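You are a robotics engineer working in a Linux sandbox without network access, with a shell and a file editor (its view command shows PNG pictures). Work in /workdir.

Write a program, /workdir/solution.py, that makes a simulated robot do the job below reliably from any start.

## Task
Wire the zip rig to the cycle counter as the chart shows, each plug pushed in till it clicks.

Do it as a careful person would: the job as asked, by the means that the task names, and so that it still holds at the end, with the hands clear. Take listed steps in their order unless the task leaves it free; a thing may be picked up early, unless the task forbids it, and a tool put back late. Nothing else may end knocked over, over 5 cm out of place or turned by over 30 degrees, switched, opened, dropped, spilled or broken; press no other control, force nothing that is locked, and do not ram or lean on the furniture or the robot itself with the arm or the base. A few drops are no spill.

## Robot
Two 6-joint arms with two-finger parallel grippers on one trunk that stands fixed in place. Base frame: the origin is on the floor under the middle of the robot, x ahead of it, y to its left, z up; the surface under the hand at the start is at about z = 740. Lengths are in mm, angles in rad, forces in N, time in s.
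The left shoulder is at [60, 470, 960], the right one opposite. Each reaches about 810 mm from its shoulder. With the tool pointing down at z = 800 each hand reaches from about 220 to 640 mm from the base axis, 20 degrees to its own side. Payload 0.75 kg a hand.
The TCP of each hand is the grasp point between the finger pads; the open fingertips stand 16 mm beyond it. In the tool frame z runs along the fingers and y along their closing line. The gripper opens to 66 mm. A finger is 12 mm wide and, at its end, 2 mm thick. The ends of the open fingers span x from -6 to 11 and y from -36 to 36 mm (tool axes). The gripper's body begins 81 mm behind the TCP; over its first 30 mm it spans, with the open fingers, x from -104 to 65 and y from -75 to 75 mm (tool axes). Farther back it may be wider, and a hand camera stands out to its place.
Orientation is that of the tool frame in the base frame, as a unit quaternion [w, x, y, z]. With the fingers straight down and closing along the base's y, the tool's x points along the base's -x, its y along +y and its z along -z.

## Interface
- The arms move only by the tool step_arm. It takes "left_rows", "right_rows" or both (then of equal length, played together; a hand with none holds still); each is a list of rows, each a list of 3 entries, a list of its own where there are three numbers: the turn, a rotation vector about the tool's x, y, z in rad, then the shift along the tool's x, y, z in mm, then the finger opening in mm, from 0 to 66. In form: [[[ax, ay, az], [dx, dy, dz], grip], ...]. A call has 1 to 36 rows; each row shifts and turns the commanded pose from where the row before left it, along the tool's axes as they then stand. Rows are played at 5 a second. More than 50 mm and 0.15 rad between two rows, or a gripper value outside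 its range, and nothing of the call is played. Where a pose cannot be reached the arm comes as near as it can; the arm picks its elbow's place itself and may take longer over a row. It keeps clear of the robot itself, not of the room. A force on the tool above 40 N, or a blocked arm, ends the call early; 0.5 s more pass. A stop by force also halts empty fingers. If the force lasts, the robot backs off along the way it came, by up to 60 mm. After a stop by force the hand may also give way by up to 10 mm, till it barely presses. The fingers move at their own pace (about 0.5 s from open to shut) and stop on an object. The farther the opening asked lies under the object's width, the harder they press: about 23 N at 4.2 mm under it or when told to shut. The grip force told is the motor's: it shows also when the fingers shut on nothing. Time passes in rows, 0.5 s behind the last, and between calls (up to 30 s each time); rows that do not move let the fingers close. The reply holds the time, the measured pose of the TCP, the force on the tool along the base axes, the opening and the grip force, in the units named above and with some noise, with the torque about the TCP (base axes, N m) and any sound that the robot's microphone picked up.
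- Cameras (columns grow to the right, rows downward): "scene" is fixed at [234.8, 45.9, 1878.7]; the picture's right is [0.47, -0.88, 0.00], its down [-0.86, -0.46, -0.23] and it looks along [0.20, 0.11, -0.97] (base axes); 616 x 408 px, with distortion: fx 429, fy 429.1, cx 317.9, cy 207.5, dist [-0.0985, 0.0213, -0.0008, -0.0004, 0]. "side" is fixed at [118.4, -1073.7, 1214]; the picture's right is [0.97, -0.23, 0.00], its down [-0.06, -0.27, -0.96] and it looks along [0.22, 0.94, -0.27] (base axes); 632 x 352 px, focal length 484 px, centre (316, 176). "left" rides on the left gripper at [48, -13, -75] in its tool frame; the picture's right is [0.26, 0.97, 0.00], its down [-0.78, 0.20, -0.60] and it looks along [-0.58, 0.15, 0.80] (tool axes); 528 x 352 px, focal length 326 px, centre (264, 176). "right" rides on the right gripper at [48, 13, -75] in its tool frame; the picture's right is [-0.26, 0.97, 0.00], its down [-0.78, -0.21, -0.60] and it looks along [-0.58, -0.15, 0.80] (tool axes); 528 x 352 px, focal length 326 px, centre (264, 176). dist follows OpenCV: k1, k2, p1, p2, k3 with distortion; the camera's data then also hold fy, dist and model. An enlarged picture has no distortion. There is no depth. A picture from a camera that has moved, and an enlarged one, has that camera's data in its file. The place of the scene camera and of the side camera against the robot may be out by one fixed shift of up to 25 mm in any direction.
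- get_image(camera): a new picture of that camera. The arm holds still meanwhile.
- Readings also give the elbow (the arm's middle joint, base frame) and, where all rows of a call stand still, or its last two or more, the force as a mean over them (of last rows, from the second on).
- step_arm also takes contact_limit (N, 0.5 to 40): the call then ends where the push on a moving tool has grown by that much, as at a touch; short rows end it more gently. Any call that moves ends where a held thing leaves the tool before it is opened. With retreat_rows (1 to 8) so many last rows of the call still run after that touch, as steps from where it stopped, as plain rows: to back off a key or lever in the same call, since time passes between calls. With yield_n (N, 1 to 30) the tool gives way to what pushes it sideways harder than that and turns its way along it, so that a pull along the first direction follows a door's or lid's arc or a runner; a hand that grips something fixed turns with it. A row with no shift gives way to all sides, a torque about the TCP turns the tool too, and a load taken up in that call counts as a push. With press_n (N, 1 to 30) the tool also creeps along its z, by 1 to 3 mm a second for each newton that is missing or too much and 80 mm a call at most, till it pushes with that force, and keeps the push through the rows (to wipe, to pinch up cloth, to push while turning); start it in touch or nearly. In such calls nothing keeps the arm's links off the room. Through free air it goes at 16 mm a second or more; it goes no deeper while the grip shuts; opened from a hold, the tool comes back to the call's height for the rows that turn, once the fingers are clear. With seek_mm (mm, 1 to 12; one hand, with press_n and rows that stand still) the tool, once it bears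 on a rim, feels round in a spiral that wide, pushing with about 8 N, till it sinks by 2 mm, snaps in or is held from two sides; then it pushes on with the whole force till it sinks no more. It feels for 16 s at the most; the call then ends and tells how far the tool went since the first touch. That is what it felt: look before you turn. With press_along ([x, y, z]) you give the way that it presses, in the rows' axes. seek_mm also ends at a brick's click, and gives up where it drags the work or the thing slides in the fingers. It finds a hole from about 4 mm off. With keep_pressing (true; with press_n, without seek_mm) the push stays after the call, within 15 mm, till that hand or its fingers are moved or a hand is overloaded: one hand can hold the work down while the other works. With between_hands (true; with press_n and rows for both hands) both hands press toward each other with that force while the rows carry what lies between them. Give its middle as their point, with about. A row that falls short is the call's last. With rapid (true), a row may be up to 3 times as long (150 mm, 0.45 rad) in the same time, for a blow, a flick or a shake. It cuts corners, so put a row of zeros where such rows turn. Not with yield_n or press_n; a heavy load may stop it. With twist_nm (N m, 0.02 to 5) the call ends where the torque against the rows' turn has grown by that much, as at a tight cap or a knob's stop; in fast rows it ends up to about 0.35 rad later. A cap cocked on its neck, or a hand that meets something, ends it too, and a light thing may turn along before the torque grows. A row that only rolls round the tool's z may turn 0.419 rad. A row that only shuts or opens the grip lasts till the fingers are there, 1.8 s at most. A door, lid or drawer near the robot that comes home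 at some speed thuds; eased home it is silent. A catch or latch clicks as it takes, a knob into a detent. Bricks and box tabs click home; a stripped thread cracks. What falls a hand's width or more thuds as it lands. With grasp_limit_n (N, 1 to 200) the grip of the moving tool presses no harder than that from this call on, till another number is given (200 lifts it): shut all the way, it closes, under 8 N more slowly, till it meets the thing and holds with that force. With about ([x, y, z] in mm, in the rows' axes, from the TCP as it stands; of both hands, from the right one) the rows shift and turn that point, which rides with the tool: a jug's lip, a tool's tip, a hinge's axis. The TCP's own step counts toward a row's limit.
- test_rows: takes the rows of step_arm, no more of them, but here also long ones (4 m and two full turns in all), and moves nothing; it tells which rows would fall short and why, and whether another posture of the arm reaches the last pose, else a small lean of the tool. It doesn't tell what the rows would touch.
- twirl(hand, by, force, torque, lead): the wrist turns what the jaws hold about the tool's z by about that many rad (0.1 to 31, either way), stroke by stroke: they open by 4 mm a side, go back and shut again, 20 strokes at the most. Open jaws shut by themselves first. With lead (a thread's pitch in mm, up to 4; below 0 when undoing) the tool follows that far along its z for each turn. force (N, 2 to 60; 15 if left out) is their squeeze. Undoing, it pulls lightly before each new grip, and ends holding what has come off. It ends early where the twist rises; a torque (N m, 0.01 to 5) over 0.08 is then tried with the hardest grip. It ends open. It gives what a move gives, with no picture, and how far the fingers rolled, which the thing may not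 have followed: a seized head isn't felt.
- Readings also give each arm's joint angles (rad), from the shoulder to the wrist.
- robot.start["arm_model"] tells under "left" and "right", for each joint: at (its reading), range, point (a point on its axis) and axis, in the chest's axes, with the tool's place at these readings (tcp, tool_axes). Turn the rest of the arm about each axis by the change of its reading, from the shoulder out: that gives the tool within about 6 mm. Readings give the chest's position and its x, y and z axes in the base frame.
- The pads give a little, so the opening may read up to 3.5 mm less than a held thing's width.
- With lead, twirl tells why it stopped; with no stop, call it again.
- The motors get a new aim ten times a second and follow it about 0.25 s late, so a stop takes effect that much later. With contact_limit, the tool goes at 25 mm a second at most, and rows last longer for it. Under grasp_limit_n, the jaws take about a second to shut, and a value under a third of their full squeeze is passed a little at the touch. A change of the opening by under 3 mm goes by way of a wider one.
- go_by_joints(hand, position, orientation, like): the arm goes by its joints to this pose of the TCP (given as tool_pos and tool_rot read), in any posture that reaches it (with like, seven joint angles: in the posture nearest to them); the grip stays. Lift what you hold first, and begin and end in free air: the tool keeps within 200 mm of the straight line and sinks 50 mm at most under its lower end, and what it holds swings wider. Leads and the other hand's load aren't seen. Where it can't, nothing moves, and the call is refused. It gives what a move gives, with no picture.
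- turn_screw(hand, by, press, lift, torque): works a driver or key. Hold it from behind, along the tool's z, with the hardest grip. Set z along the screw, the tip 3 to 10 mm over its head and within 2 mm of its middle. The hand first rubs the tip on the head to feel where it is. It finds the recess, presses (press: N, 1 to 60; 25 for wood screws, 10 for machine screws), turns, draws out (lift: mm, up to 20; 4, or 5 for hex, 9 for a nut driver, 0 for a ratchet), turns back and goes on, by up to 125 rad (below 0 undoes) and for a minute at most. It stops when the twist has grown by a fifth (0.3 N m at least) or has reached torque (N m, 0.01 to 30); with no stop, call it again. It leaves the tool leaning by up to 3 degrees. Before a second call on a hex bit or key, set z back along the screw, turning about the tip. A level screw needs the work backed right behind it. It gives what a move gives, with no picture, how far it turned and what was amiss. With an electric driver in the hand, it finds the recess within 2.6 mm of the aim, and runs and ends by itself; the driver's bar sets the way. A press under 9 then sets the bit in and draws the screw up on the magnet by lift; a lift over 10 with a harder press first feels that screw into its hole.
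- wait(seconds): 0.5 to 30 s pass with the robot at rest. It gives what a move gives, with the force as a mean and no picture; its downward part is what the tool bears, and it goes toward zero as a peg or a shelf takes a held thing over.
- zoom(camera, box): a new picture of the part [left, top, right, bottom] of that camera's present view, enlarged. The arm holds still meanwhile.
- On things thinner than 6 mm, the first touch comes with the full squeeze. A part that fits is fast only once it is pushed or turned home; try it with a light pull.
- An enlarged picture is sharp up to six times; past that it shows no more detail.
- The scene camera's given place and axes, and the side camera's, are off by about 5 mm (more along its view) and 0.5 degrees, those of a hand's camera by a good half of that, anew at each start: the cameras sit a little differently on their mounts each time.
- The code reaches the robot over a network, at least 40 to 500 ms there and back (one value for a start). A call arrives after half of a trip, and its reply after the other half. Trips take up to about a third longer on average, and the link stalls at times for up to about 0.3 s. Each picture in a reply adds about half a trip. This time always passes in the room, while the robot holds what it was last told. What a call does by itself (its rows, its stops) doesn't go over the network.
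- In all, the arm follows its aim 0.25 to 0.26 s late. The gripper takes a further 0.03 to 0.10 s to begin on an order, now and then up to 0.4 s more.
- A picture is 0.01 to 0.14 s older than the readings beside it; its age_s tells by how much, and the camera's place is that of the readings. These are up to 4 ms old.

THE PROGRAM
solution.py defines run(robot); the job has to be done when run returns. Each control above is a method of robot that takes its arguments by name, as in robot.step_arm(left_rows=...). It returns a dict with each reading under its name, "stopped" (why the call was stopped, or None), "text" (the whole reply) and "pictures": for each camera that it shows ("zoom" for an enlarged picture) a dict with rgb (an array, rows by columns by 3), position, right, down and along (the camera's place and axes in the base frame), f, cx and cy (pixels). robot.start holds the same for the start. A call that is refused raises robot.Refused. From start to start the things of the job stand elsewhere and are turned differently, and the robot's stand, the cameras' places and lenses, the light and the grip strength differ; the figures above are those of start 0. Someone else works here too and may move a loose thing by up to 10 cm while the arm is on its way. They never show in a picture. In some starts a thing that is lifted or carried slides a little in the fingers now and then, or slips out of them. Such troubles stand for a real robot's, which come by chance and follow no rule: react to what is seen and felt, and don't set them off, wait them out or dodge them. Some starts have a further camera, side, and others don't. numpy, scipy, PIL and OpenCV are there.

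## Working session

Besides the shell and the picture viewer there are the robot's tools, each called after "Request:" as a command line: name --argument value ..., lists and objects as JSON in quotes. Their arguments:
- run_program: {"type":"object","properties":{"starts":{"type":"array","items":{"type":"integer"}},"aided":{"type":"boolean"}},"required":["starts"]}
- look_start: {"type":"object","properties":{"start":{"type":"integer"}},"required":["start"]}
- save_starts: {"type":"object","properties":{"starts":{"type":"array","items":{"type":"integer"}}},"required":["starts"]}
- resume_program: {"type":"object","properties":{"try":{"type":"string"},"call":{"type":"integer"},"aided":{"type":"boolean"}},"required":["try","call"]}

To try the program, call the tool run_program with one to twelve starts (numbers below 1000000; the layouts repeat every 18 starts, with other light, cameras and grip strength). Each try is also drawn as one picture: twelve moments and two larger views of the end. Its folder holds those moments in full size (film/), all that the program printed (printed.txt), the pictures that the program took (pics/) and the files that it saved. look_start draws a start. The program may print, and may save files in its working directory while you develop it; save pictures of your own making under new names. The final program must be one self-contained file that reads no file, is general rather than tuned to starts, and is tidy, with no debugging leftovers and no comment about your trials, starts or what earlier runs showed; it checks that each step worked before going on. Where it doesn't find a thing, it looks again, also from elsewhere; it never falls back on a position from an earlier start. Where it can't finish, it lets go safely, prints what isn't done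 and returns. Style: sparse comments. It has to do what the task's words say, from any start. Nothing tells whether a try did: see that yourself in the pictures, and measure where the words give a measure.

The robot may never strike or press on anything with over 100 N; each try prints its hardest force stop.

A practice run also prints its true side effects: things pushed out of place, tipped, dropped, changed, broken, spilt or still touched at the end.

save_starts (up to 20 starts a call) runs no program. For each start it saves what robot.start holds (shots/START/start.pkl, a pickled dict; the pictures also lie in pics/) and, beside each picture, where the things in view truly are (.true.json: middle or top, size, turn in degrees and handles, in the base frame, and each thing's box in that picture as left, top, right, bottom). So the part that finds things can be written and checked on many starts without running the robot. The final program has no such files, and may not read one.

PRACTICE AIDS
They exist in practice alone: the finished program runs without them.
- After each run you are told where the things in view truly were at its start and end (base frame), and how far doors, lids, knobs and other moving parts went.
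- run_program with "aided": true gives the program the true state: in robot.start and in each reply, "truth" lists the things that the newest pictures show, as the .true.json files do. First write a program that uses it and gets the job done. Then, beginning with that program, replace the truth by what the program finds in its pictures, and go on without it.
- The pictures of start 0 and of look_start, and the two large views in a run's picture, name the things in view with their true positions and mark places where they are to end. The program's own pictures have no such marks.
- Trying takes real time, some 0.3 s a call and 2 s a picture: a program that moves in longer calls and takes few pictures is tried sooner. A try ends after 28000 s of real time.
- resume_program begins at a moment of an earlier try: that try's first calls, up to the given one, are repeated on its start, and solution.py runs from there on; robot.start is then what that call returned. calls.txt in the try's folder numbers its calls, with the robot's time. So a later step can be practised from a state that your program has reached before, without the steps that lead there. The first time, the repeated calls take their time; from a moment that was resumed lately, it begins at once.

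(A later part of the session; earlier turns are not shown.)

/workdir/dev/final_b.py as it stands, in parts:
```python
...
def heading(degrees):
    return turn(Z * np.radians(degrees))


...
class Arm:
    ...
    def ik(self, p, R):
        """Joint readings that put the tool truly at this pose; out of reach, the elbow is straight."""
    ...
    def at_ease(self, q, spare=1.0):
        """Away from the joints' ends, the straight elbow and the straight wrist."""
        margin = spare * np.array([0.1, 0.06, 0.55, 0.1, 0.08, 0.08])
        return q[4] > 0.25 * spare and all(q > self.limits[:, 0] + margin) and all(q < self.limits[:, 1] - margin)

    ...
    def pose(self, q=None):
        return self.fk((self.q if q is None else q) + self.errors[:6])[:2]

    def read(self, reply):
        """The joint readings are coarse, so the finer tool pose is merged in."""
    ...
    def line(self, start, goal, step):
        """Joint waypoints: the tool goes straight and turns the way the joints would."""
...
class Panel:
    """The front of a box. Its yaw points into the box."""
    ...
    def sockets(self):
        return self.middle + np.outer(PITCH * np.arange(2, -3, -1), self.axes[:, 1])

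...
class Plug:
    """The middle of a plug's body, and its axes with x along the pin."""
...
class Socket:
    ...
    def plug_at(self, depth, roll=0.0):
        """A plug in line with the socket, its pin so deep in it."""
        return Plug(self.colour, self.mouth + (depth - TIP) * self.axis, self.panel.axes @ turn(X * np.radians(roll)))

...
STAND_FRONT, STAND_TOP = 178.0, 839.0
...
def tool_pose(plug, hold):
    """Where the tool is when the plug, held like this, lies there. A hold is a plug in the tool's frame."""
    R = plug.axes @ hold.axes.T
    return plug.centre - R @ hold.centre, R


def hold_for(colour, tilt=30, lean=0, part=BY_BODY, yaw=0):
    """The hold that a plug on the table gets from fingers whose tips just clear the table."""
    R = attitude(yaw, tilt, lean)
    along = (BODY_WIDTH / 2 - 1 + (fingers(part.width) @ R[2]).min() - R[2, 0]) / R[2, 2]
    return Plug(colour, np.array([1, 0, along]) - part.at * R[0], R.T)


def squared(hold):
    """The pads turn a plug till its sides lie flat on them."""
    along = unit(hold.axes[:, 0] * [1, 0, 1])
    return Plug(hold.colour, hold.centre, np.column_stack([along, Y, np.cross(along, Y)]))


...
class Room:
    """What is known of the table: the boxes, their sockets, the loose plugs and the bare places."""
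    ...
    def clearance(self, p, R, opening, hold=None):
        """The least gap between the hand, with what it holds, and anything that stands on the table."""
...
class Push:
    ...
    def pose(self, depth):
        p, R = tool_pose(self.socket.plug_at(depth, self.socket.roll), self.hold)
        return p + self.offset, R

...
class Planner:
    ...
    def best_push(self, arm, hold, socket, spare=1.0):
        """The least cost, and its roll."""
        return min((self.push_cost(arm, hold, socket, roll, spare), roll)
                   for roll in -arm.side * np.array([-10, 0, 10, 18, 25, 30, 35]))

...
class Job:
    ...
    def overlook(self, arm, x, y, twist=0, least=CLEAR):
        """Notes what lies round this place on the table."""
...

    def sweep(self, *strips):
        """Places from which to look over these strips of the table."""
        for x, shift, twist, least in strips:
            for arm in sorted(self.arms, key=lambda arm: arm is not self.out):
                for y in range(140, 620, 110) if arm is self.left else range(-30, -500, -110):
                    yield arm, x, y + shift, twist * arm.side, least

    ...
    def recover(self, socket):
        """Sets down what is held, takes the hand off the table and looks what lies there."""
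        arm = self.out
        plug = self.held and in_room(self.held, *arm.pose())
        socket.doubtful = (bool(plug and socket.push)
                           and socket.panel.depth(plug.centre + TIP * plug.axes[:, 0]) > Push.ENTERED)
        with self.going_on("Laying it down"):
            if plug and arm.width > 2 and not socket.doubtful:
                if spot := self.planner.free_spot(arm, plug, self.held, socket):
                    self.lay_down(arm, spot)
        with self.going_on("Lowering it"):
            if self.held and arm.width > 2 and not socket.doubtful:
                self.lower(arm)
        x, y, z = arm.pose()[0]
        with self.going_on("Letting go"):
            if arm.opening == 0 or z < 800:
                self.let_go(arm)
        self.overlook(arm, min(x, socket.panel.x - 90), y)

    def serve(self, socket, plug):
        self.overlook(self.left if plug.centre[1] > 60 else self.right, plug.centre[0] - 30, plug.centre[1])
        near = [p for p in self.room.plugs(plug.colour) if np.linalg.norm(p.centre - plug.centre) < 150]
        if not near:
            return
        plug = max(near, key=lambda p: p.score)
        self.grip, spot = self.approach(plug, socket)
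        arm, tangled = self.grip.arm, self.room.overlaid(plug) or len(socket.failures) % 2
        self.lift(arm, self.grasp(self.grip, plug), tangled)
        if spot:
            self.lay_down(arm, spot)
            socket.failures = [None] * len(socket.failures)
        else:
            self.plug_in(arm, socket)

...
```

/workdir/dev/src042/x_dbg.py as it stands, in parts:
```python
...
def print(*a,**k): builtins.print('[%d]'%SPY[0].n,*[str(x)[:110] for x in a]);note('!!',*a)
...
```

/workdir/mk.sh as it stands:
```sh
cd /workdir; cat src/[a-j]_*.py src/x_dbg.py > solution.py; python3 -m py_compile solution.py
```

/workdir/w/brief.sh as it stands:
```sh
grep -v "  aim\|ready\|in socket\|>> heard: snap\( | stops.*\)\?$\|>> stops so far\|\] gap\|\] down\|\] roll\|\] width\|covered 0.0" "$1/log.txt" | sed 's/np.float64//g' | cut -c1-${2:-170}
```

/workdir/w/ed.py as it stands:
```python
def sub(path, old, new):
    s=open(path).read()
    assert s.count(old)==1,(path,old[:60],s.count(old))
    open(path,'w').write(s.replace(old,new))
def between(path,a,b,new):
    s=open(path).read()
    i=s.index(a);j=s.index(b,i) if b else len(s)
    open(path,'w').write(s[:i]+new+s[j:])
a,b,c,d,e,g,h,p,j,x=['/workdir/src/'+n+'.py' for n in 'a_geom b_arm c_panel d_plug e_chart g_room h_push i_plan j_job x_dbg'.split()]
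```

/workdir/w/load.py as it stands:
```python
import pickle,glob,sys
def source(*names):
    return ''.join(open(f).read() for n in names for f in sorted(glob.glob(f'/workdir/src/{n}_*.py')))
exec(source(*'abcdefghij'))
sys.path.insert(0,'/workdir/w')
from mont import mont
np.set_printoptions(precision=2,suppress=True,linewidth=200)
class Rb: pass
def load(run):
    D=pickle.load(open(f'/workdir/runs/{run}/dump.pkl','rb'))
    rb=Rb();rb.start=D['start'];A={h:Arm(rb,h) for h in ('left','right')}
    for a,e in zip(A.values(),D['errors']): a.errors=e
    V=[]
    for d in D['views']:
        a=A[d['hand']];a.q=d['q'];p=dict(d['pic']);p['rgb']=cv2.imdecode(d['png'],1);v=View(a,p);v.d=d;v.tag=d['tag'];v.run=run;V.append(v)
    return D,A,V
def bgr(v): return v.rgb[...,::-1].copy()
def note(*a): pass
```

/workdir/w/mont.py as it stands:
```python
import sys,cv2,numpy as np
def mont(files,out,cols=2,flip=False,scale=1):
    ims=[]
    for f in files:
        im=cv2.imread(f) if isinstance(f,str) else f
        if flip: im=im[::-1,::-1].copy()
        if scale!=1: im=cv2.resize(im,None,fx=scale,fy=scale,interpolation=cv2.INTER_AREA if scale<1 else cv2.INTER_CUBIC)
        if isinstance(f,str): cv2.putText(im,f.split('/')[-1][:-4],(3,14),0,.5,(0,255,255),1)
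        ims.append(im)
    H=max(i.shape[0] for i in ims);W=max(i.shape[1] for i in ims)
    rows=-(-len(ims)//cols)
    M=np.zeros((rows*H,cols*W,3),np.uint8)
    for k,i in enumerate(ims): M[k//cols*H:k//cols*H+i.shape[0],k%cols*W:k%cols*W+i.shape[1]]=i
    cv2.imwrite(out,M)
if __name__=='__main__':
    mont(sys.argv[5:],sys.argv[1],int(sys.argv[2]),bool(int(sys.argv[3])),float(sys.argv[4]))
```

```bash
cd /workdir && awk -F'[][]' '$2>=458 && $2<=472' runs/043_start233/log.txt | cut -c1-200; sed -n '458,470p' runs/043_start233/calls.txt | cut -c1-200; cat > w/r1.py <<'E'
exec(open('/workdir/w/load.py').read())
D,A,V=load('043_start233')
v=[v for v in V if v.d['n']==459][0]
arm=A['left'];print(v.d['truth'][:10],v.q)
panels=[Panel(*p) for p in D['panels']];room=Room(panels)
room.sockets=[Socket(panels[i//5],i%5,1 if i<5 else -1,c[0],seated=c[0]!='yellow') for i,c in enumerate(D['sockets'])]
pl=Planner(list(A.values()),room)
plug=Plug('yellow',np.array([196,-161.5,747.]),heading(-93))
hold=hold_for('yellow',22,-15)
p,R=tool_pose(plug,hold)
arm.q=arm.ik(p+35*Z,R);arm.opening=0
print('q',arm.q,arm.limits.T)
hold=squared(hold);s=room.sockets[5]
cost,roll=pl.best_push(arm,hold,s);print(cost,roll)
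p2,R2=tool_pose(s.plug_at(-24,roll),hold)
a,Ra=arm.pose()
least = min(4, room.clearance(a, Ra, arm.opening, hold) - 1)
drawn_in = min([panel.x for panel in room.panels], default=500) - 120
for height, far in itertools.product((815, 860, 930), (1000, drawn_in)):
    up, over = (np.maximum(v, [-1000, -1000, height]) for v in (a, p2))
    leave, arrive = (np.r_[np.clip(v[0], 280, far) if v[2] < 900 else v[0], v[1:]] for v in (up, over))
    path = [arm.q]
    for via in ((up, Ra), (leave, Ra), (arrive, R2), (over, R2), (p2, R2)):
        goal = arm.ik(*via)
        if abs(goal - path[-1]).max() > 2e-3: path += arm.line(path[-1], goal, 25)
    print(height,far,[(i,q) for i,q in enumerate(path[1:]) if not arm.at_ease(q,.4)][:2],min(room.clearance(*arm.pose(q),0,hold) for q in path[1:]),len(path))
E
python3 w/r1.py
```

```text
[458] grip left 0 [ 22. -15.] True 12.05 clutter 0.0 False
[459] pre 1.0 [ 196.  -161.5  747.2] [ 0.5 -1.8  0.4] -0.0
[462] gap 1.11
[463] down [-0.1  2.3 -2.6] [-5.4 19.6  3.5]
[464] width 13.2
[465] roll 0 1.41 1
[465] !! yellow plug: the left hand has no clear way
[465] !! Laying it down: the left hand has no clear way
[472] search 1 (470, 140, 0, 0.6)
458 621.3 s step_arm
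459 621.4 s get_image
460 622.5 s step_arm
461 623.4 s step_arm
462 624.2 s step_arm
463 625.8 s step_arm
464 627.4 s step_arm
465 629.0 s step_arm
466 630.6 s step_arm
467 632.0 s step_arm
468 633.7 s step_arm
469 634.0 s test_rows
470 638.3 s step_arm
[('red', array([517., 425., 780.]), 0.0, 90), ('red', array([517.,  25., 780.]), 0.0, 90), ('yellow', array([233., 494., 747.]), 88.0, 90), ('yellow', array([ 206., -171.,  747.]), -92.0, 90), ('green', array([517., 335., 780.]), 0.0, 90), ('green', array([517., -65., 780.]), 0.0, 90), ('white', array([517., 290., 780.]), 0.0, 90), ('white', array([517.,  70., 780.]), 0.0, 90), ('orange', array([517., 245., 780.]), 0.0, 90), ('orange', array([517., -20., 780.]), 0.0, 90)] [ 1.21  1.04  0.83  0.43  1.01 -0.62]
q [ 1.24  1.11  0.69  0.41  1.07 -0.57] [[-3.05 -1.82  0.03 -3.05 -1.83 -3.05]
 [ 3.05  1.22  3.11  3.05  2.2   3.05]]
1.4130233901391023 0
815 1000 [(5, array([ 1.13,  1.21,  0.41,  0.41,  1.27, -0.59])), (6, array([ 1.12,  1.26,  0.32,  0.41,  1.32, -0.59]))] 10.740651320066377 30
815 393.1761627760483 [(5, array([ 1.13,  1.21,  0.41,  0.41,  1.27, -0.59])), (6, array([ 1.12,  1.26,  0.32,  0.41,  1.32, -0.59]))] 22.672406478267686 33
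860 1000 [(9, array([ 1.11,  1.25,  0.19,  0.4 ,  1.44, -0.54]))] 24.03941978535813 35
860 393.1761627760483 [(9, array([ 1.11,  1.25,  0.19,  0.4 ,  1.44, -0.54]))] 24.03941978535813 37
930 1000 [(6, array([ 1.24,  1.12,  0.22,  0.37,  1.5 , -0.38]))] 23.984362666008035 35
930 393.1761627760483 [(6, array([ 1.24,  1.12,  0.22,  0.37,  1.5 , -0.38]))] 23.984362666008035 35
```

```bash
cd /workdir && python3 - <<'E'
exec(open('w/ed.py').read())
sub(p,'''        for height, far in itertools.product((815, 860, 930), (1000, drawn_in)):
''','''        for near, height, far in itertools.product((280, STAND_FRONT), (815, 860, 930), (1000, drawn_in)):
''')
sub(p,"np.clip(v[0], 280, far)","np.clip(v[0], near, far)")
sub(j,'''    def sweep(self, *strips):''','''    def look_at(self, x, y):
        self.overlook(self.left if y > 60 else self.right, x, y)

    def sweep(self, *strips):''')
sub(j,"        self.overlook(arm, min(x, socket.panel.x - 90), y)","        self.look_at(min(x, socket.panel.x - 90), y)")
sub(j,"        self.overlook(self.left if plug.centre[1] > 60 else self.right, plug.centre[0] - 30, plug.centre[1])","        self.look_at(plug.centre[0] - 30, plug.centre[1])")
E
sh mk.sh
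```

```text
(no output)
```

Request:
run_program --starts '[233,235,236,237,238,239,240,241,242,243,244,245]' --aided true

```text
start 233: the program ran to its end; ended at 779 s after 602 calls; force stops 0; side effects: none; picture: runs/044_start233/film.png
truly, at the start (base frame, mm): red lead middle [329.0, 188.0, 743.0]; red plug middle [334.0, 521.0, 747.0], turned -1.0 degrees; red plug middle [325.0, -144.0, 747.0], turned -178.0 degrees; yellow lead middle [219.0, 162.0, 743.0]; yellow plug middle [233.0, 494.0, 747.0], turned -2.0 degrees; yellow plug middle [206.0, -171.0, 747.0], turned 178.0 degrees; green lead middle [369.0, 56.0, 743.0]; green plug middle [404.0, 379.0, 747.0], turned 4.0 degrees; green plug middle [337.0, -268.0, 747.0], turned -177.0 degrees; white lead middle [380.0, 267.0, 744.0]; white plug middle [387.0, 600.0, 747.0], turned -2.0 degrees; white plug middle [381.0, -66.0, 747.0], turned 179.0 degrees; orange lead middle [486.0, 139.0, 743.0]; orange plug middle [496.0, 472.0, 747.0], turned -2.0 degrees; orange plug middle [477.0, -194.0, 747.0], turned 178.0 degrees
truly, at the end (base frame, mm): red lead middle [370.0, 223.0, 758.0]; red plug middle [517.0, 425.0, 780.0], turned -90.0 degrees; red plug middle [517.0, 25.0, 780.0], turned -90.0 degrees; yellow lead middle [349.0, 234.0, 759.0]; yellow plug middle [517.0, 380.0, 780.0], turned -90.0 degrees; yellow plug middle [517.0, 115.0, 780.0], turned -90.0 degrees; green lead middle [370.0, 134.0, 754.0]; green plug middle [517.0, 335.0, 780.0], turned -90.0 degrees; green plug middle [517.0, -65.0, 780.0], turned -90.0 degrees; white lead middle [351.0, 198.0, 755.0]; white plug middle [517.0, 290.0, 780.0], turned -90.0 degrees; white plug middle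 [517.0, 70.0, 780.0], turned -90.0 degrees; orange lead middle [353.0, 125.0, 754.0]; orange plug middle [517.0, 245.0, 780.0], turned -90.0 degrees; orange plug middle [517.0, -20.0, 780.0], turned -90.0 degrees
[602] All ten plugs are home.
[602] seated [True, True, True, True, True, True, True, True, True, True] cpu 28.532974963

start 235: the program ran to its end; ended at 694 s after 513 calls; force stops 0; side effects: none; picture: runs/044_start235/film.png
truly, at the start (base frame, mm): red lead middle [341.0, 56.0, 743.0]; red plug middle [354.0, 389.0, 747.0], turned -8.0 degrees; red plug middle [325.0, -276.0, 747.0], turned 177.0 degrees; yellow lead middle [212.0, -29.0, 743.0]; yellow plug middle [198.0, 303.0, 747.0], turned 3.0 degrees; yellow plug middle [227.0, -362.0, 747.0], turned -177.0 degrees; green lead middle [446.0, 42.0, 743.0]; green plug middle [492.0, 372.0, 747.0], turned -8.0 degrees; green plug middle [400.0, -288.0, 747.0], turned 172.0 degrees; white lead middle [318.0, 119.0, 744.0]; white plug middle [393.0, 438.0, 747.0], turned -6.0 degrees; white plug middle [268.0, -207.0, 747.0], turned 169.0 degrees; orange lead middle [379.0, -49.0, 743.0]; orange plug middle [409.0, 283.0, 747.0], turned -5.0 degrees; orange plug middle [350.0, -380.0, 747.0], turned 175.0 degrees
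truly, at the end (base frame, mm): red lead middle [369.0, 71.0, 756.0]; red plug middle [517.0, 275.0, 780.0], turned -90.0 degrees; red plug middle [517.0, -125.0, 780.0], turned -90.0 degrees; yellow lead middle [350.0, 89.0, 757.0]; yellow plug middle [517.0, 230.0, 780.0], turned -90.0 degrees; yellow plug middle [517.0, -35.0, 780.0], turned -90.0 degrees; green lead middle [370.0, -13.0, 755.0]; green plug middle [516.0, 185.0, 780.0], turned -90.0 degrees; green plug middle [517.0, -215.0, 780.0], turned -91.0 degrees; white lead middle [345.0, 22.0, 756.0]; white plug middle [517.0, 140.0, 780.0], turned -90.0 degrees; white plug middle [517.0, -80.0, 780.0], turned -90.0 degrees; orange lead middle [359.0, -17.0, 756.0]; orange plug middle [517.0, 95.0, 780.0], turned -90.0 degrees; orange plug middle [517.0, -170.0, 780.0], turned -90.0 degrees
[513] All ten plugs are home.
[513] seated [True, True, True, True, True, True, True, True, True, True] cpu 23.609042662

start 236: the program ran to its end; ended at 743 s after 508 calls; force stops 0; side effects: none; picture: runs/044_start236/film.png
truly, at the start (base frame, mm): red lead middle [333.0, 153.0, 743.0]; red plug middle [323.0, 483.0, 747.0], turned 2.0 degrees; red plug middle [339.0, -174.0, 747.0], turned 166.0 degrees; yellow lead middle [236.0, 162.0, 743.0]; yellow plug middle [229.0, 495.0, 747.0], turned 1.0 degrees; yellow plug middle [244.0, -171.0, 747.0], turned -179.0 degrees; green lead middle [473.0, 76.0, 743.0]; green plug middle [469.0, 409.0, 747.0], turned 0.0 degrees; green plug middle [475.0, -257.0, 747.0], turned -180.0 degrees; white lead middle [282.0, 65.0, 743.0]; white plug middle [308.0, 397.0, 747.0], turned -4.0 degrees; white plug middle [256.0, -267.0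, 747.0], turned 175.0 degrees; orange lead middle [352.0, 135.0, 744.0]; orange plug middle [424.0, 455.0, 747.0], turned -6.0 degrees; orange plug middle [298.0, -183.0, 747.0], turned -173.0 degrees
truly, at the end (base frame, mm): red lead middle [370.0, 220.0, 755.0]; red plug middle [517.0, 425.0, 780.0], turned -90.0 degrees; red plug middle [517.0, 25.0, 780.0], turned -90.0 degrees; yellow lead middle [351.0, 230.0, 757.0]; yellow plug middle [517.0, 380.0, 780.0], turned -90.0 degrees; yellow plug middle [517.0, 115.0, 780.0], turned -90.0 degrees; green lead middle [373.0, 134.0, 754.0]; green plug middle [517.0, 335.0, 780.0], turned -90.0 degrees; green plug middle [517.0, -65.0, 780.0], turned -90.0 degrees; white lead middle [348.0, 192.0, 757.0]; white plug middle [517.0, 290.0, 780.0], turned -90.0 degrees; white plug middle [517.0, 70.0, 780.0], turned -90.0 degrees; orange lead middle [352.0, 113.0, 756.0]; orange plug middle [517.0, 245.0, 780.0], turned -90.0 degrees; orange plug middle [517.0, -20.0, 780.0], turned -90.0 degrees
[508] All ten plugs are home.
[508] seated [True, True, True, True, True, True, True, True, True, True] cpu 23.030429497

start 237: the program ran to its end; ended at 699 s after 511 calls; force stops 0; side effects: none; picture: runs/044_start237/film.png
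truly, at the start (base frame, mm): red lead middle [341.0, 213.0, 743.0]; red plug middle [345.0, 546.0, 747.0], turned -1.0 degrees; red plug middle [336.0, -120.0, 747.0], turned 179.0 degrees; yellow lead middle [244.0, 58.0, 743.0]; yellow plug middle [277.0, 390.0, 747.0], turned -7.0 degrees; yellow plug middle [215.0, -274.0, 747.0], turned 173.0 degrees; green lead middle [361.0, 100.0, 743.0]; green plug middle [388.0, 432.0, 747.0], turned -5.0 degrees; green plug middle [333.0, -232.0, 747.0], turned 175.0 degrees; white lead middle [239.0, 189.0, 743.0]; white plug middle [266.0, 521.0, 747.0], turned -5.0 degrees; white plug middle [211.0, -143.0, 747.0], turned 176.0 degrees; orange lead middle [499.0, 77.0, 743.0]; orange plug middle [458.0, 408.0, 747.0], turned 7.0 degrees; orange plug middle [542.0, -253.0, 747.0], turned -173.0 degrees
truly, at the end (base frame, mm): red lead middle [370.0, 219.0, 756.0]; red plug middle [517.0, 425.0, 780.0], turned -90.0 degrees; red plug middle [517.0, 25.0, 780.0], turned -90.0 degrees; yellow lead middle [351.0, 233.0, 757.0]; yellow plug middle [517.0, 380.0, 780.0], turned -90.0 degrees; yellow plug middle [517.0, 115.0, 780.0], turned -90.0 degrees; green lead middle [378.0, 124.0, 754.0]; green plug middle [516.0, 335.0, 780.0], turned -91.0 degrees; green plug middle [517.0, -65.0, 780.0], turned -90.0 degrees; white lead middle [345.0, 185.0, 757.0]; white plug middle [517.0, 290.0, 780.0], turned -90.0 degrees; white plug middle [516.0, 70.0, 780.0], turned -90.0 degrees; orange lead middle [361.0, 157.0, 757.0]; orange plug middle [517.0, 245.0, 780.0], turned -90.0 degrees; orange plug middle [517.0, -20.0, 780.0], turned -90.0 degrees
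[511] All ten plugs are home.
[511] seated [True, True, True, True, True, True, True, True, True, True] cpu 25.56262194

start 238: the program ran to its end; ended at 708 s after 554 calls; force stops 0; side effects: none; picture: runs/044_start238/film.png
truly, at the start (base frame, mm): red lead middle [333.0, 97.0, 743.0]; red plug middle [335.0, 430.0, 747.0], turned 0.0 degrees; red plug middle [331.0, -236.0, 747.0], turned 180.0 degrees; yellow lead middle [258.0, -94.0, 743.0]; yellow plug middle [226.0, 237.0, 747.0], turned 6.0 degrees; yellow plug middle [291.0, -425.0, 747.0], turned -174.0 degrees; green lead middle [356.0, -94.0, 743.0]; green plug middle [366.0, 238.0, 747.0], turned -2.0 degrees; green plug middle [346.0, -427.0, 747.0], turned 178.0 degrees; white lead middle [276.0, 12.0, 743.0]; white plug middle [257.0, 344.0, 747.0], turned 3.0 degrees; white plug middle [295.0, -320.0, 747.0], turned -177.0 degrees; orange lead middle [457.0, -58.0, 743.0]; orange plug middle [416.0, 272.0, 747.0], turned 7.0 degrees; orange plug middle [499.0, -388.0, 747.0], turned -173.0 degrees
truly, at the end (base frame, mm): red lead middle [372.0, 64.0, 755.0]; red plug middle [517.0, 275.0, 780.0], turned -90.0 degrees; red plug middle [517.0, -125.0, 780.0], turned -90.0 degrees; yellow lead middle [349.0, 100.0, 757.0]; yellow plug middle [517.0, 230.0, 780.0], turned -90.0 degrees; yellow plug middle [517.0, -35.0, 780.0], turned -90.0 degrees; green lead middle [379.0, -14.0, 754.0]; green plug middle [517.0, 185.0, 780.0], turned -90.0 degrees; green plug middle [517.0, -215.0, 780.0], turned -91.0 degrees; white lead middle [345.0, 25.0, 757.0]; white plug middle [517.0, 140.0, 780.0], turned -90.0 degrees; white plug middle [517.0, -80.0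, 780.0], turned -90.0 degrees; orange lead middle [361.0, 6.0, 756.0]; orange plug middle [517.0, 95.0, 780.0], turned -90.0 degrees; orange plug middle [517.0, -170.0, 780.0], turned -90.0 degrees
[554] All ten plugs are home.
[554] seated [True, True, True, True, True, True, True, True, True, True] cpu 28.180607793

start 239: the program ran to its end; ended at 654 s after 507 calls; force stops 0; side effects: none; picture: runs/044_start239/film.png
truly, at the start (base frame, mm): red lead middle [338.0, 122.0, 743.0]; red plug middle [325.0, 455.0, 747.0], turned 2.0 degrees; red plug middle [352.0, -210.0, 747.0], turned -178.0 degrees; yellow lead middle [221.0, 46.0, 743.0]; yellow plug middle [242.0, 378.0, 747.0], turned -3.0 degrees; yellow plug middle [201.0, -286.0, 747.0], turned 176.0 degrees; green lead middle [371.0, 119.0, 745.0]; green plug middle [371.0, 448.0, 747.0], turned 1.0 degrees; green plug middle [423.0, -204.0, 747.0], turned -172.0 degrees; white lead middle [397.0, -40.0, 743.0]; white plug middle [462.0, 286.0, 747.0], turned -12.0 degrees; white plug middle [339.0, -368.0, 747.0], turned 170.0 degrees; orange lead middle [468.0, 44.0, 743.0]; orange plug middle [439.0, 376.0, 747.0], turned 5.0 degrees; orange plug middle [497.0, -288.0, 747.0], turned -175.0 degrees
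truly, at the end (base frame, mm): red lead middle [370.0, 121.0, 757.0]; red plug middle [517.0, 325.0, 780.0], turned -90.0 degrees; red plug middle [517.0, -75.0, 780.0], turned -90.0 degrees; yellow lead middle [351.0, 139.0, 756.0]; yellow plug middle [517.0, 280.0, 780.0], turned -90.0 degrees; yellow plug middle [517.0, 15.0, 780.0], turned -90.0 degrees; green lead middle [376.0, 19.0, 753.0]; green plug middle [517.0, 235.0, 780.0], turned -90.0 degrees; green plug middle [517.0, -165.0, 780.0], turned -90.0 degrees; white lead middle [391.0, 37.0, 754.0]; white plug middle [517.0, 190.0, 780.0], turned -90.0 degrees; white plug middle [517.0, -30.0, 780.0], turned -90.0 degrees; orange lead middle [437.0, 36.0, 755.0]; orange plug middle [517.0, 145.0, 780.0], turned -90.0 degrees; orange plug middle [517.0, -120.0, 780.0], turned -90.0 degrees
[507] All ten plugs are home.
[507] seated [True, True, True, True, True, True, True, True, True, True] cpu 27.092233439

start 240: the program ran to its end; ended at 677 s after 522 calls; force stops 0; side effects: none; picture: runs/044_start240/film.png
truly, at the start (base frame, mm): red lead middle [387.0, 198.0, 744.0]; red plug middle [374.0, 530.0, 747.0], turned 2.0 degrees; red plug middle [397.0, -133.0, 747.0], turned -174.0 degrees; yellow lead middle [330.0, 87.0, 743.0]; yellow plug middle [318.0, 420.0, 747.0], turned 2.0 degrees; yellow plug middle [344.0, -245.0, 747.0], turned -177.0 degrees; green lead middle [523.0, 126.0, 743.0]; green plug middle [518.0, 459.0, 747.0], turned 1.0 degrees; green plug middle [528.0, -207.0, 747.0], turned -179.0 degrees; white lead middle [346.0, 205.0, 743.0]; white plug middle [343.0, 538.0, 747.0], turned 0.0 degrees; white plug middle [366.0, -127.0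, 747.0], turned -172.0 degrees; orange lead middle [398.0, 89.0, 743.0]; orange plug middle [364.0, 416.0, 747.0], turned -4.0 degrees; orange plug middle [420.0, -238.0, 747.0], turned 173.0 degrees
truly, at the end (base frame, mm): red lead middle [423.0, 213.0, 756.0]; red plug middle [567.0, 425.0, 780.0], turned -90.0 degrees; red plug middle [567.0, 25.0, 780.0], turned -90.0 degrees; yellow lead middle [400.0, 239.0, 757.0]; yellow plug middle [567.0, 380.0, 780.0], turned -90.0 degrees; yellow plug middle [567.0, 115.0, 780.0], turned -90.0 degrees; green lead middle [423.0, 142.0, 754.0]; green plug middle [567.0, 335.0, 780.0], turned -90.0 degrees; green plug middle [567.0, -65.0, 780.0], turned -91.0 degrees; white lead middle [396.0, 192.0, 758.0]; white plug middle [567.0, 290.0, 780.0], turned -90.0 degrees; white plug middle [567.0, 70.0, 780.0], turned -91.0 degrees; orange lead middle [402.0, 121.0, 756.0]; orange plug middle [567.0, 245.0, 780.0], turned -90.0 degrees; orange plug middle [567.0, -20.0, 780.0], turned -90.0 degrees
[522] All ten plugs are home.
[522] seated [True, True, True, True, True, True, True, True, True, True] cpu 27.018179294

start 241: the program ran to its end; ended at 772 s after 600 calls; force stops 0; side effects: none; picture: runs/044_start241/film.png
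truly, at the start (base frame, mm): red lead middle [448.0, 186.0, 743.0]; red plug middle [423.0, 518.0, 747.0], turned 5.0 degrees; red plug middle [475.0, -146.0, 747.0], turned -176.0 degrees; yellow lead middle [228.0, 87.0, 743.0]; yellow plug middle [203.0, 419.0, 747.0], turned 4.0 degrees; yellow plug middle [254.0, -245.0, 747.0], turned -176.0 degrees; green lead middle [423.0, -34.0, 743.0]; green plug middle [367.0, 294.0, 747.0], turned 10.0 degrees; green plug middle [479.0, -363.0, 747.0], turned -170.0 degrees; white lead middle [338.0, 101.0, 743.0]; white plug middle [321.0, 434.0, 747.0], turned 3.0 degrees; white plug middle [354.0, -232.0, 747.0], turned -177.0 degrees; orange lead middle [493.0, 10.0, 743.0]; orange plug middle [498.0, 339.0, 747.0], turned -12.0 degrees; orange plug middle [536.0, -320.0, 747.0], turned -171.0 degrees
truly, at the end (base frame, mm): red lead middle [370.0, 128.0, 755.0]; red plug middle [517.0, 325.0, 780.0], turned -90.0 degrees; red plug middle [517.0, -75.0, 780.0], turned -90.0 degrees; yellow lead middle [349.0, 150.0, 757.0]; yellow plug middle [517.0, 280.0, 780.0], turned -90.0 degrees; yellow plug middle [517.0, 15.0, 780.0], turned -90.0 degrees; green lead middle [371.0, 28.0, 758.0]; green plug middle [517.0, 235.0, 780.0], turned -90.0 degrees; green plug middle [517.0, -165.0, 780.0], turned -90.0 degrees; white lead middle [346.0, 81.0, 757.0]; white plug middle [517.0, 190.0, 780.0], turned -90.0 degrees; white plug middle [517.0, -30.0, 780.0], turned -90.0 degrees; orange lead middle [359.0, 18.0, 754.0]; orange plug middle [517.0, 145.0, 780.0], turned -90.0 degrees; orange plug middle [517.0, -120.0, 780.0], turned -90.0 degrees
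[258] red plug: it doesn't click in
[483] yellow plug: the left hand fell short of its aim
[600] All ten plugs are home.
[600] seated [True, True, True, True, True, True, True, True, True, True] cpu 28.016392017

start 242: the program ran to its end; ended at 704 s after 532 calls; force stops 0; side effects: none; picture: runs/044_start242/film.png
truly, at the start (base frame, mm): red lead middle [408.0, 0.0, 743.0]; red plug middle [345.0, 322.0, 747.0], turned 7.0 degrees; red plug middle [473.0, -321.0, 747.0], turned -179.0 degrees; yellow lead middle [264.0, -17.0, 743.0]; yellow plug middle [227.0, 314.0, 747.0], turned 7.0 degrees; yellow plug middle [303.0, -348.0, 747.0], turned -173.0 degrees; green lead middle [502.0, 34.0, 743.0]; green plug middle [488.0, 366.0, 747.0], turned 2.0 degrees; green plug middle [515.0, -299.0, 747.0], turned -178.0 degrees; white lead middle [290.0, 146.0, 743.0]; white plug middle [279.0, 479.0, 747.0], turned 2.0 degrees; white plug middle [301.0, -187.0, 747.0], turned -178.0 degrees; orange lead middle [403.0, 114.0, 744.0]; orange plug middle [380.0, 445.0, 747.0], turned 5.0 degrees; orange plug middle [442.0, -215.0, 747.0], turned -167.0 degrees
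truly, at the end (base frame, mm): red lead middle [371.0, 117.0, 756.0]; red plug middle [517.0, 325.0, 780.0], turned -90.0 degrees; red plug middle [516.0, -75.0, 780.0], turned -90.0 degrees; yellow lead middle [349.0, 149.0, 757.0]; yellow plug middle [517.0, 280.0, 780.0], turned -90.0 degrees; yellow plug middle [517.0, 15.0, 780.0], turned -90.0 degrees; green lead middle [372.0, 44.0, 753.0]; green plug middle [517.0, 235.0, 780.0], turned -90.0 degrees; green plug middle [517.0, -165.0, 780.0], turned -90.0 degrees; white lead middle [345.0, 82.0, 756.0]; white plug middle [517.0, 190.0, 780.0], turned -90.0 degrees; white plug middle [517.0, -30.0, 780.0], turned -90.0 degrees; orange lead middle [356.0, 31.0, 756.0]; orange plug middle [517.0, 145.0, 780.0], turned -90.0 degrees; orange plug middle [517.0, -120.0, 780.0], turned -90.0 degrees
[532] All ten plugs are home.
[532] seated [True, True, True, True, True, True, True, True, True, True] cpu 26.687100673

start 243: the program ran to its end; ended at 842 s after 656 calls; force stops 0; side effects: none; picture: runs/044_start243/film.png
truly, at the start (base frame, mm): red lead middle [402.0, 150.0, 743.0]; red plug middle [407.0, 483.0, 747.0], turned -1.0 degrees; red plug middle [398.0, -183.0, 747.0], turned 179.0 degrees; yellow lead middle [257.0, 112.0, 743.0]; yellow plug middle [257.0, 445.0, 747.0], turned 0.0 degrees; yellow plug middle [259.0, -221.0, 747.0], turned -180.0 degrees; green lead middle [546.0, 135.0, 743.0]; green plug middle [539.0, 467.0, 747.0], turned -1.0 degrees; green plug middle [520.0, -195.0, 747.0], turned 171.0 degrees; white lead middle [374.0, 49.0, 743.0]; white plug middle [367.0, 382.0, 747.0], turned 1.0 degrees; white plug middle [382.0, -284.0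, 747.0], turned -179.0 degrees; orange lead middle [542.0, 226.0, 744.0]; orange plug middle [570.0, 555.0, 747.0], turned -2.0 degrees; orange plug middle [512.0, -100.0, 747.0], turned -173.0 degrees
truly, at the end (base frame, mm): red lead middle [424.0, 205.0, 755.0]; red plug middle [567.0, 425.0, 780.0], turned -90.0 degrees; red plug middle [567.0, 25.0, 780.0], turned -90.0 degrees; yellow lead middle [400.0, 238.0, 756.0]; yellow plug middle [567.0, 380.0, 780.0], turned -90.0 degrees; yellow plug middle [567.0, 115.0, 780.0], turned -90.0 degrees; green lead middle [426.0, 151.0, 755.0]; green plug middle [567.0, 335.0, 780.0], turned -90.0 degrees; green plug middle [567.0, -65.0, 780.0], turned -90.0 degrees; white lead middle [395.0, 178.0, 758.0]; white plug middle [567.0, 290.0, 780.0], turned -90.0 degrees; white plug middle [567.0, 70.0, 780.0], turned -90.0 degrees; orange lead middle [409.0, 152.0, 755.0]; orange plug middle [567.0, 245.0, 780.0], turned -90.0 degrees; orange plug middle [567.0, -20.0, 780.0], turned -90.0 degrees
[565] white plug: the fingers didn't close on it alone
[656] All ten plugs are home.
[656] seated [True, True, True, True, True, True, True, True, True, True] cpu 30.608423569

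start 244: the program ran to its end; ended at 673 s after 509 calls; force stops 1, the hardest at 40 N; side effects: none; picture: runs/044_start244/film.png
truly, at the start (base frame, mm): red lead middle [347.0, 175.0, 743.0]; red plug middle [351.0, 508.0, 747.0], turned -1.0 degrees; red plug middle [341.0, -158.0, 747.0], turned 179.0 degrees; yellow lead middle [237.0, 220.0, 743.0]; yellow plug middle [255.0, 552.0, 747.0], turned -3.0 degrees; yellow plug middle [220.0, -113.0, 747.0], turned 177.0 degrees; green lead middle [332.0, 20.0, 749.0]; green plug middle [288.0, 332.0, 749.0], turned 32.0 degrees; green plug middle [276.0, -295.0, 747.0], turned 152.0 degrees; white lead middle [310.0, 166.0, 744.0]; white plug middle [312.0, 497.0, 747.0], turned 0.0 degrees; white plug middle [281.0, -161.0, 747.0], turned 161.0 degrees; orange lead middle [432.0, 132.0, 743.0]; orange plug middle [428.0, 465.0, 747.0], turned 1.0 degrees; orange plug middle [436.0, -201.0, 747.0], turned -179.0 degrees
truly, at the end (base frame, mm): red lead middle [373.0, 169.0, 753.0]; red plug middle [517.0, 375.0, 780.0], turned -90.0 degrees; yellow lead middle [349.0, 207.0, 757.0]; yellow plug middle [517.0, 330.0, 780.0], turned -90.0 degrees; yellow plug middle [517.0, 65.0, 780.0], turned -90.0 degrees; green lead middle [381.0, 102.0, 761.0]; green plug middle [517.0, 285.0, 780.0], turned -90.0 degrees; green plug middle [517.0, -115.0, 780.0], turned -90.0 degrees; white lead middle [351.0, 158.0, 756.0]; white plug middle [517.0, 240.0, 780.0], turned -90.0 degrees; white plug middle [517.0, 20.0, 780.0], turned -90.0 degrees; orange lead middle [372.0, 117.0, 755.0]; orange plug middle [517.0, 195.0, 780.0], turned -90.0 degrees; orange plug middle [517.0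, -70.0, 780.0], turned -90.0 degrees
[493] yellow plug: stopped in row 2 (left hand): the force on the tool passed its limit at 40 N (the readings are fr
[509] All ten plugs are home.
[509] seated [True, True, True, True, True, True, True, True, True, True] cpu 24.714403981

start 245: the program ran to its end; ended at 784 s after 521 calls; force stops 0; side effects: none; picture: runs/044_start245/film.png
truly, at the start (base frame, mm): red lead middle [328.0, 0.0, 744.0]; red plug middle [396.0, 322.0, 747.0], turned -18.0 degrees; red plug middle [307.0, -329.0, 747.0], turned 176.0 degrees; yellow lead middle [226.0, 83.0, 743.0]; yellow plug middle [211.0, 416.0, 747.0], turned 3.0 degrees; yellow plug middle [242.0, -249.0, 747.0], turned -177.0 degrees; green lead middle [356.0, 89.0, 743.0]; green plug middle [345.0, 419.0, 747.0], turned 0.0 degrees; green plug middle [325.0, -240.0, 747.0], turned 176.0 degrees; white lead middle [284.0, 116.0, 743.0]; white plug middle [287.0, 449.0, 747.0], turned -1.0 degrees; white plug middle [281.0, -217.0, 747.0], turned 179.0 degrees; orange lead middle [485.0, 71.0, 743.0]; orange plug middle [453.0, 403.0, 747.0], turned 6.0 degrees; orange plug middle [519.0, -260.0, 747.0], turned -174.0 degrees
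truly, at the end (base frame, mm): red lead middle [373.0, 159.0, 756.0]; red plug middle [517.0, 375.0, 780.0], turned -90.0 degrees; red plug middle [517.0, -25.0, 780.0], turned -90.0 degrees; yellow lead middle [349.0, 190.0, 756.0]; yellow plug middle [517.0, 330.0, 780.0], turned -90.0 degrees; yellow plug middle [517.0, 65.0, 780.0], turned -90.0 degrees; green lead middle [378.0, 108.0, 756.0]; green plug middle [517.0, 285.0, 780.0], turned -90.0 degrees; green plug middle [517.0, -115.0, 780.0], turned -90.0 degrees; white lead middle [349.0, 147.0, 757.0]; white plug middle [517.0, 240.0, 780.0], turned -90.0 degrees; white plug middle [517.0, 20.0, 780.0], turned -90.0 degrees; orange lead middle [356.0, 75.0, 755.0]; orange plug middle [517.0, 195.0, 780.0], turned -90.0 degrees; orange plug middle [517.0, -70.0, 780.0], turned -90.0 degrees
[521] All ten plugs are home.
[521] seated [True, True, True, True, True, True, True, True, True, True] cpu 25.284152765
```

```bash
cd /workdir && diff -r src dev/src042 | head -40; echo ----; awk -F'[][]' '$2>=215 && $2<=300' runs/044_start241/log.txt | cut -c1-165 | head -90
```

```text
diff -r src/i_plan.py dev/src042/i_plan.py
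27c27
<         for near, height, far in itertools.product((280, STAND_FRONT), (815, 860, 930), (1000, drawn_in)):
---
>         for height, far in itertools.product((815, 860, 930), (1000, drawn_in)):
29c29
<             leave, arrive = (np.r_[np.clip(v[0], near, far) if v[2] < 900 else v[0], v[1:]] for v in (up, over))
---
>             leave, arrive = (np.r_[np.clip(v[0], 280, far) if v[2] < 900 else v[0], v[1:]] for v in (up, over))
diff -r src/j_job.py dev/src042/j_job.py
122,124d121
<     def look_at(self, x, y):
<         self.overlook(self.left if y > 60 else self.right, x, y)
< 
286c283
<         self.look_at(min(x, socket.panel.x - 90), y)
---
>         self.overlook(arm, min(x, socket.panel.x - 90), y)
289c286
<         self.look_at(plug.centre[0] - 30, plug.centre[1])
---
>         self.overlook(self.left if plug.centre[1] > 60 else self.right, plug.centre[0] - 30, plug.centre[1])
----
[217] grip right 0 [22.  8.] True 3.42 clutter 0.0 False
[218] pre 1.0 [ 467.1 -130.5  745.7] [-0.2 -0.2 -1.2] -0.4
[221] gap 196.79
[222] down [ 0.5  1.  -1.2] [-0.5  1.8  4.2]
[223] width 13.2
[224] roll 0 1.56 1
[227] covered 0.0
[227] hold 1.0 [ 1.4  0.6 -0.3] [-0.   1.  -0.5] ring [-0.   0.4 -1.5]
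[232]   ready [1.1 1.4 0.7] [2.1 3.1 2.9] [ 0.9  0.8  1.3 -0.4  0.8  1.2]
[233]   aim 5.0 f 0 -> -0.9 off [ 0.2  0.7 -2.9] [-0.6  0.8 -0.2] F [-14.1 -12.7   3.6] w 13.2 lead 18
[234]   aim 2.1 f 0 -> -1.0 off [ 0.1  2.2 -3.8] [-0.3  0.6 -0.2] F [3.  6.2 0.8] w 13.2 lead 18
[235]   aim 2.0 f 2 -> -1.0 off [ 0.   2.  -5.8] [-0.5  0.1  0.8] F [ 2.  10.8 -0.8] w 13.2 lead 28
[236]   aim 2.0 f 4 -> -0.9 off [-0.   1.7 -6.2] [-0.5 -0.1  1. ] F [-0.6 10.7 -3.8] w 13.2 lead 41
[237]   aim 2.1 f 6 -> -0.6 off [-0.   0.7 -6.1] [-0.8 -0.1  1.1] F [-2.9 11.4 -6.6] w 13.2 lead 54
[238]   aim 2.4 f 8 -> -0.4 off [-0.1  0.3 -6.3] [-0.8 -0.4  1.1] F [-2.5 16.8 -6.2] w 13.2 lead 66
[239]   aim 2.6 f 10 -> -0.5 off [-0.1 -0.  -6.4] [-0.9 -0.5  1.2] F [-8.6 12.9 -8.1] w 13.3 lead 78
[240]   aim 2.5 f 12 -> 0.0 off [-0.1 -0.8 -6. ] [-1.  -0.6  1.1] F [-9.6 16.3 -9.5] w 13.0 lead 90
[241]   aim 0.0 f 0 -> -1.0 off [ 0.1 -2.6 -5.9] [-0.6  0.4 -0.1] F [ 0.1 -1.4 -3.2] w 13.0 lead 24
[243] covered 0.0
[243] hold 0.93 [-0.1 -0.1  0. ] [-0.  -0.2  1.6] ring [-0.   0.4 -0.6]
[248]   ready [0.6 0.2 0.1] [-1.8 -2.5  2.7] [ 0.9  0.8  1.3 -0.4  0.8  1.2]
[249]   aim 5.0 f 0 -> -0.4 off [ 0.2 -0.  -3.5] [-0.4  0.6  0.1] F [-13.4 -12.9   2.7] w 12.9 lead 18
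[250]   aim 2.6 f 0 -> -0.6 off [ 0.1  1.1 -4.3] [-0.   0.5  0.2] F [3.3 6.1 0.3] w 12.9 lead 19
[251]   aim 2.4 f 2 -> -0.4 off [ 0.   1.2 -4. ] [-0.2  0.2  0.1] F [-3.2  3.1  0.1] w 13.0 lead 29
[252]   aim 2.6 f 4 -> -0.1 off [-0.   0.9 -3.8] [-0.7 -0.2  0.6] F [-5.1  4.7  0.8] w 13.0 lead 40
[253]   aim 2.9 f 6 -> 0.0 off [-0.1  0.9 -4.1] [-0.7 -0.2  0.7] F [-12.4   1.2  -1.4] w 13.0 lead 51
[254]   aim 3.0 f 8 -> 0.1 off [-0.1  0.7 -4.2] [-0.9 -0.4  1. ] F [-9.1  9.7 -2.6] w 13.0 lead 63
[255]   aim 3.1 f 10 -> 0.2 off [-0.1  0.1 -4.4] [-1.  -0.5  1. ] F [-6.1 17.3 -5. ] w 13.0 lead 76
[256]   aim 3.2 f 12 -> 0.3 off [-0.1 -0.3 -4.5] [-0.9 -0.7  1.1] F [-12.7  13.7  -5.4] w 13.1 lead 88
[257]   aim 0.3 f 0 -> -0.7 off [ 0.  -0.1 -3.8] [-0.4  0.1  0.4] F [ 3.6  4.  -3.2] w 13.1 lead 22
[258] !! red plug: it doesn't click in
[262] laid [1.2 0.7 3.8] 13.1 [-3.6 -6.2  4.5]
[269] == 1 white [ 351.2 -217.8  746.8] -86 [516.8 -24.6 780. ]
[275] grip right 0 [30.  0.] True 1.65 clutter 0.0 False
[276] pre 0.83 [ 349.2 -216.3  746.9] [-1.5  1.4  0.3] -1.14
[278] gap 99.43
[279] down [ 0.1  1.1 -0.3] [1.4 2.  3.6]
[280] width 13.1
[281] roll 0 1.65 1
[284] covered 0.0
[284] hold 0.63 [ 2.1  0.5 -0.6] [ 0.  -0.4 -0.3] ring [-0.   0.5 -1. ]
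[289]   ready [0.5 0.5 0.6] [-5.4 -9.   3. ] [ 1.   0.9  1.2 -0.6  0.9  1.3]
[290]   aim 5.0 f 0 -> -0.3 off [ 0.   1.6 -1.3] [-0.1  0.1  0.4] F [-11.6 -11.9   3.3] w 13.1 lead 16
[291]   aim 2.7 f 0 -> -0.3 off [ 0.   1.8 -1.2] [-0.1  0.2  0.2] F [-3.1 -2.9  2. ] w 13.1 lead 15
[292]   aim 2.7 f 2 -> -0.0 off [-0.   1.8 -1.7] [-0.1 -0.1  0.2] F [-2.8  2.8  1.3] w 13.1 lead 25
[293]   aim 3.0 f 4 -> 0.9 off [-0.1  1.3 -1.3] [-0.4 -0.4  0.5] F [-4.6  6.1  2. ] w 13.1 lead 38
[294]   aim 3.9 f 6 -> 8.2 off [-0.2 -1.4  0.4] [-0.3 -1.2  0.8] F [-5.4  4.1 -1.5] w 13.2 lead 51
[295]   aim 11.2 f 2 -> 10.9 off [-0.  -0.1  1.2] [-0.3 -0.1  0.1] F [-13.8 -13.4   4.8] w 13.2 lead 22
[296]   aim 13.9 f 2 -> 14.6 off [ 0.  -0.   0.8] [-0.2  0.   0. ] F [-13.  -12.2   3.8] w 13.1 lead 22
[297]   aim 17.6 f 2 -> 16.8 off [0.1 0.3 1. ] [-0.3  0.2 -0. ] F [-15.  -13.7   5.6] w 13.1 lead 22
[298]   aim 19.8 f 2 -> 17.7 off [0.  0.6 0.9] [-0.3  0.2 -0.1] F [-13.5 -11.9   5.4] w 13.1 lead 22
[299]   aim 20.7 f 4 -> 18.6 off [-0.  1.  0.] [-0.  -0.   0.1] F [-9.7 -1.   5.5] w 13.1 lead 34
[300]   aim 21.6 f 6 -> 19.5 off [-0.1  0.7 -0.5] [-0.3 -0.3  0.3] F [-21.2  -9.2   7.1] w 13.1 lead 48
```

```bash
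cd /workdir && sh w/brief.sh runs/044_start241 | awk -F'[][]' '$2>=465 && $2<=540' | head -24; echo ----; sh w/brief.sh runs/044_start243 | awk -F'[][]' '$2>=545 && $2<=625' | head -30; for s in runs/044_*; do echo -n "$(grep -c search $s/log.txt) "; done
```

```text
[470] == 1 yellow [192.7 411.1 746.8] 95 [513.3 285.7 780. ]
[477] grip left 32 [15. 24.] False 15.8 clutter 0.0 False
[479] pre 1.0 [190.5 413.5 747.6] [-2.4  2.3  0.7] 0.89
[483]   >> left hand out of reach, approached as far as the arm can: row 2 (row 2: the arm would meet the robot's body; short by 5.0 mm and 0.0 rad)
[483] !! yellow plug: the left hand fell short of its aim
[487] swing left [ 0. -0.  0. -0.  0.  0.] None 622.4
[491] == 1 yellow [192.7 411.3 746.7] 95 [513.3 285.7 780. ]
[497] grip left -29 [15. 18.] False 18.56 clutter 0.03 False
[499] pre 0.81 [191.  412.3 747.8] [-1.8  1.4  1. ] 0.07
[503] slide
[505] spot [285.  410.9 747. ] 75.0
[509] laid [-0.3  0.4  1.6] 3.6 [-1.8  0.9  3.7]
[511] == 1 yellow [285.  410.9 747. ] 75 [513.3 285.7 780. ]
[518] grip left 0 [30.  0.] True 0.73 clutter 0.0 False
[519] pre 1.0 [285.3 414.7 746.8] [-1.4  2.4  0.2] 0.72
[522] slide
[527] hold 1.0 [0.3 0.3 0.5] [ 0.  -0.2 -0.2] ring [ 0.   0.1 -0.2]
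----
[551] == 3 white [384.7 511.2 746.9] 75 [572.1 292.7 780. ]
[558] grip left -29 [0. 0.] False 10.0 clutter 0.0 False
[560] pre 1.0 [384.6 511.  748.1] [-0.3 -0.6  1.4] 0.25
[565] !! white plug: the fingers didn't close on it alone
[571] == 3 white [382.9 511.3 746.7] 74 [572.1 292.7 780. ]
[577] grip left 0 [30.  0.] True 12.74 clutter 0.08 False
[578] pre 0.94 [382.3 510.2 748.3] [-0.5 -0.8  1.5] 0.83
[581] slide
[586] hold 0.92 [ 1.5  0.1 -1.2] [-0.  -0.6  0.5] ring [ 0.  -0.2 -0. ]
[607] == 0 red [405.8 514.3 746.8] 91 [571.4 427.7 780. ]
[614] grip left 0 [22.  0.] True 0.85 clutter 0.0 False
[615] pre 1.0 [405.8 514.9 746.8] [-0.1  0.7 -0. ] 0.38
[622] hold 0.97 [ 0.2 -0.4  0.1] [0.  1.5 0.9] ring [ 0.  -0.2 -0.1]
19 2 0 0 17 0 0 0 0 3 0 0 
```

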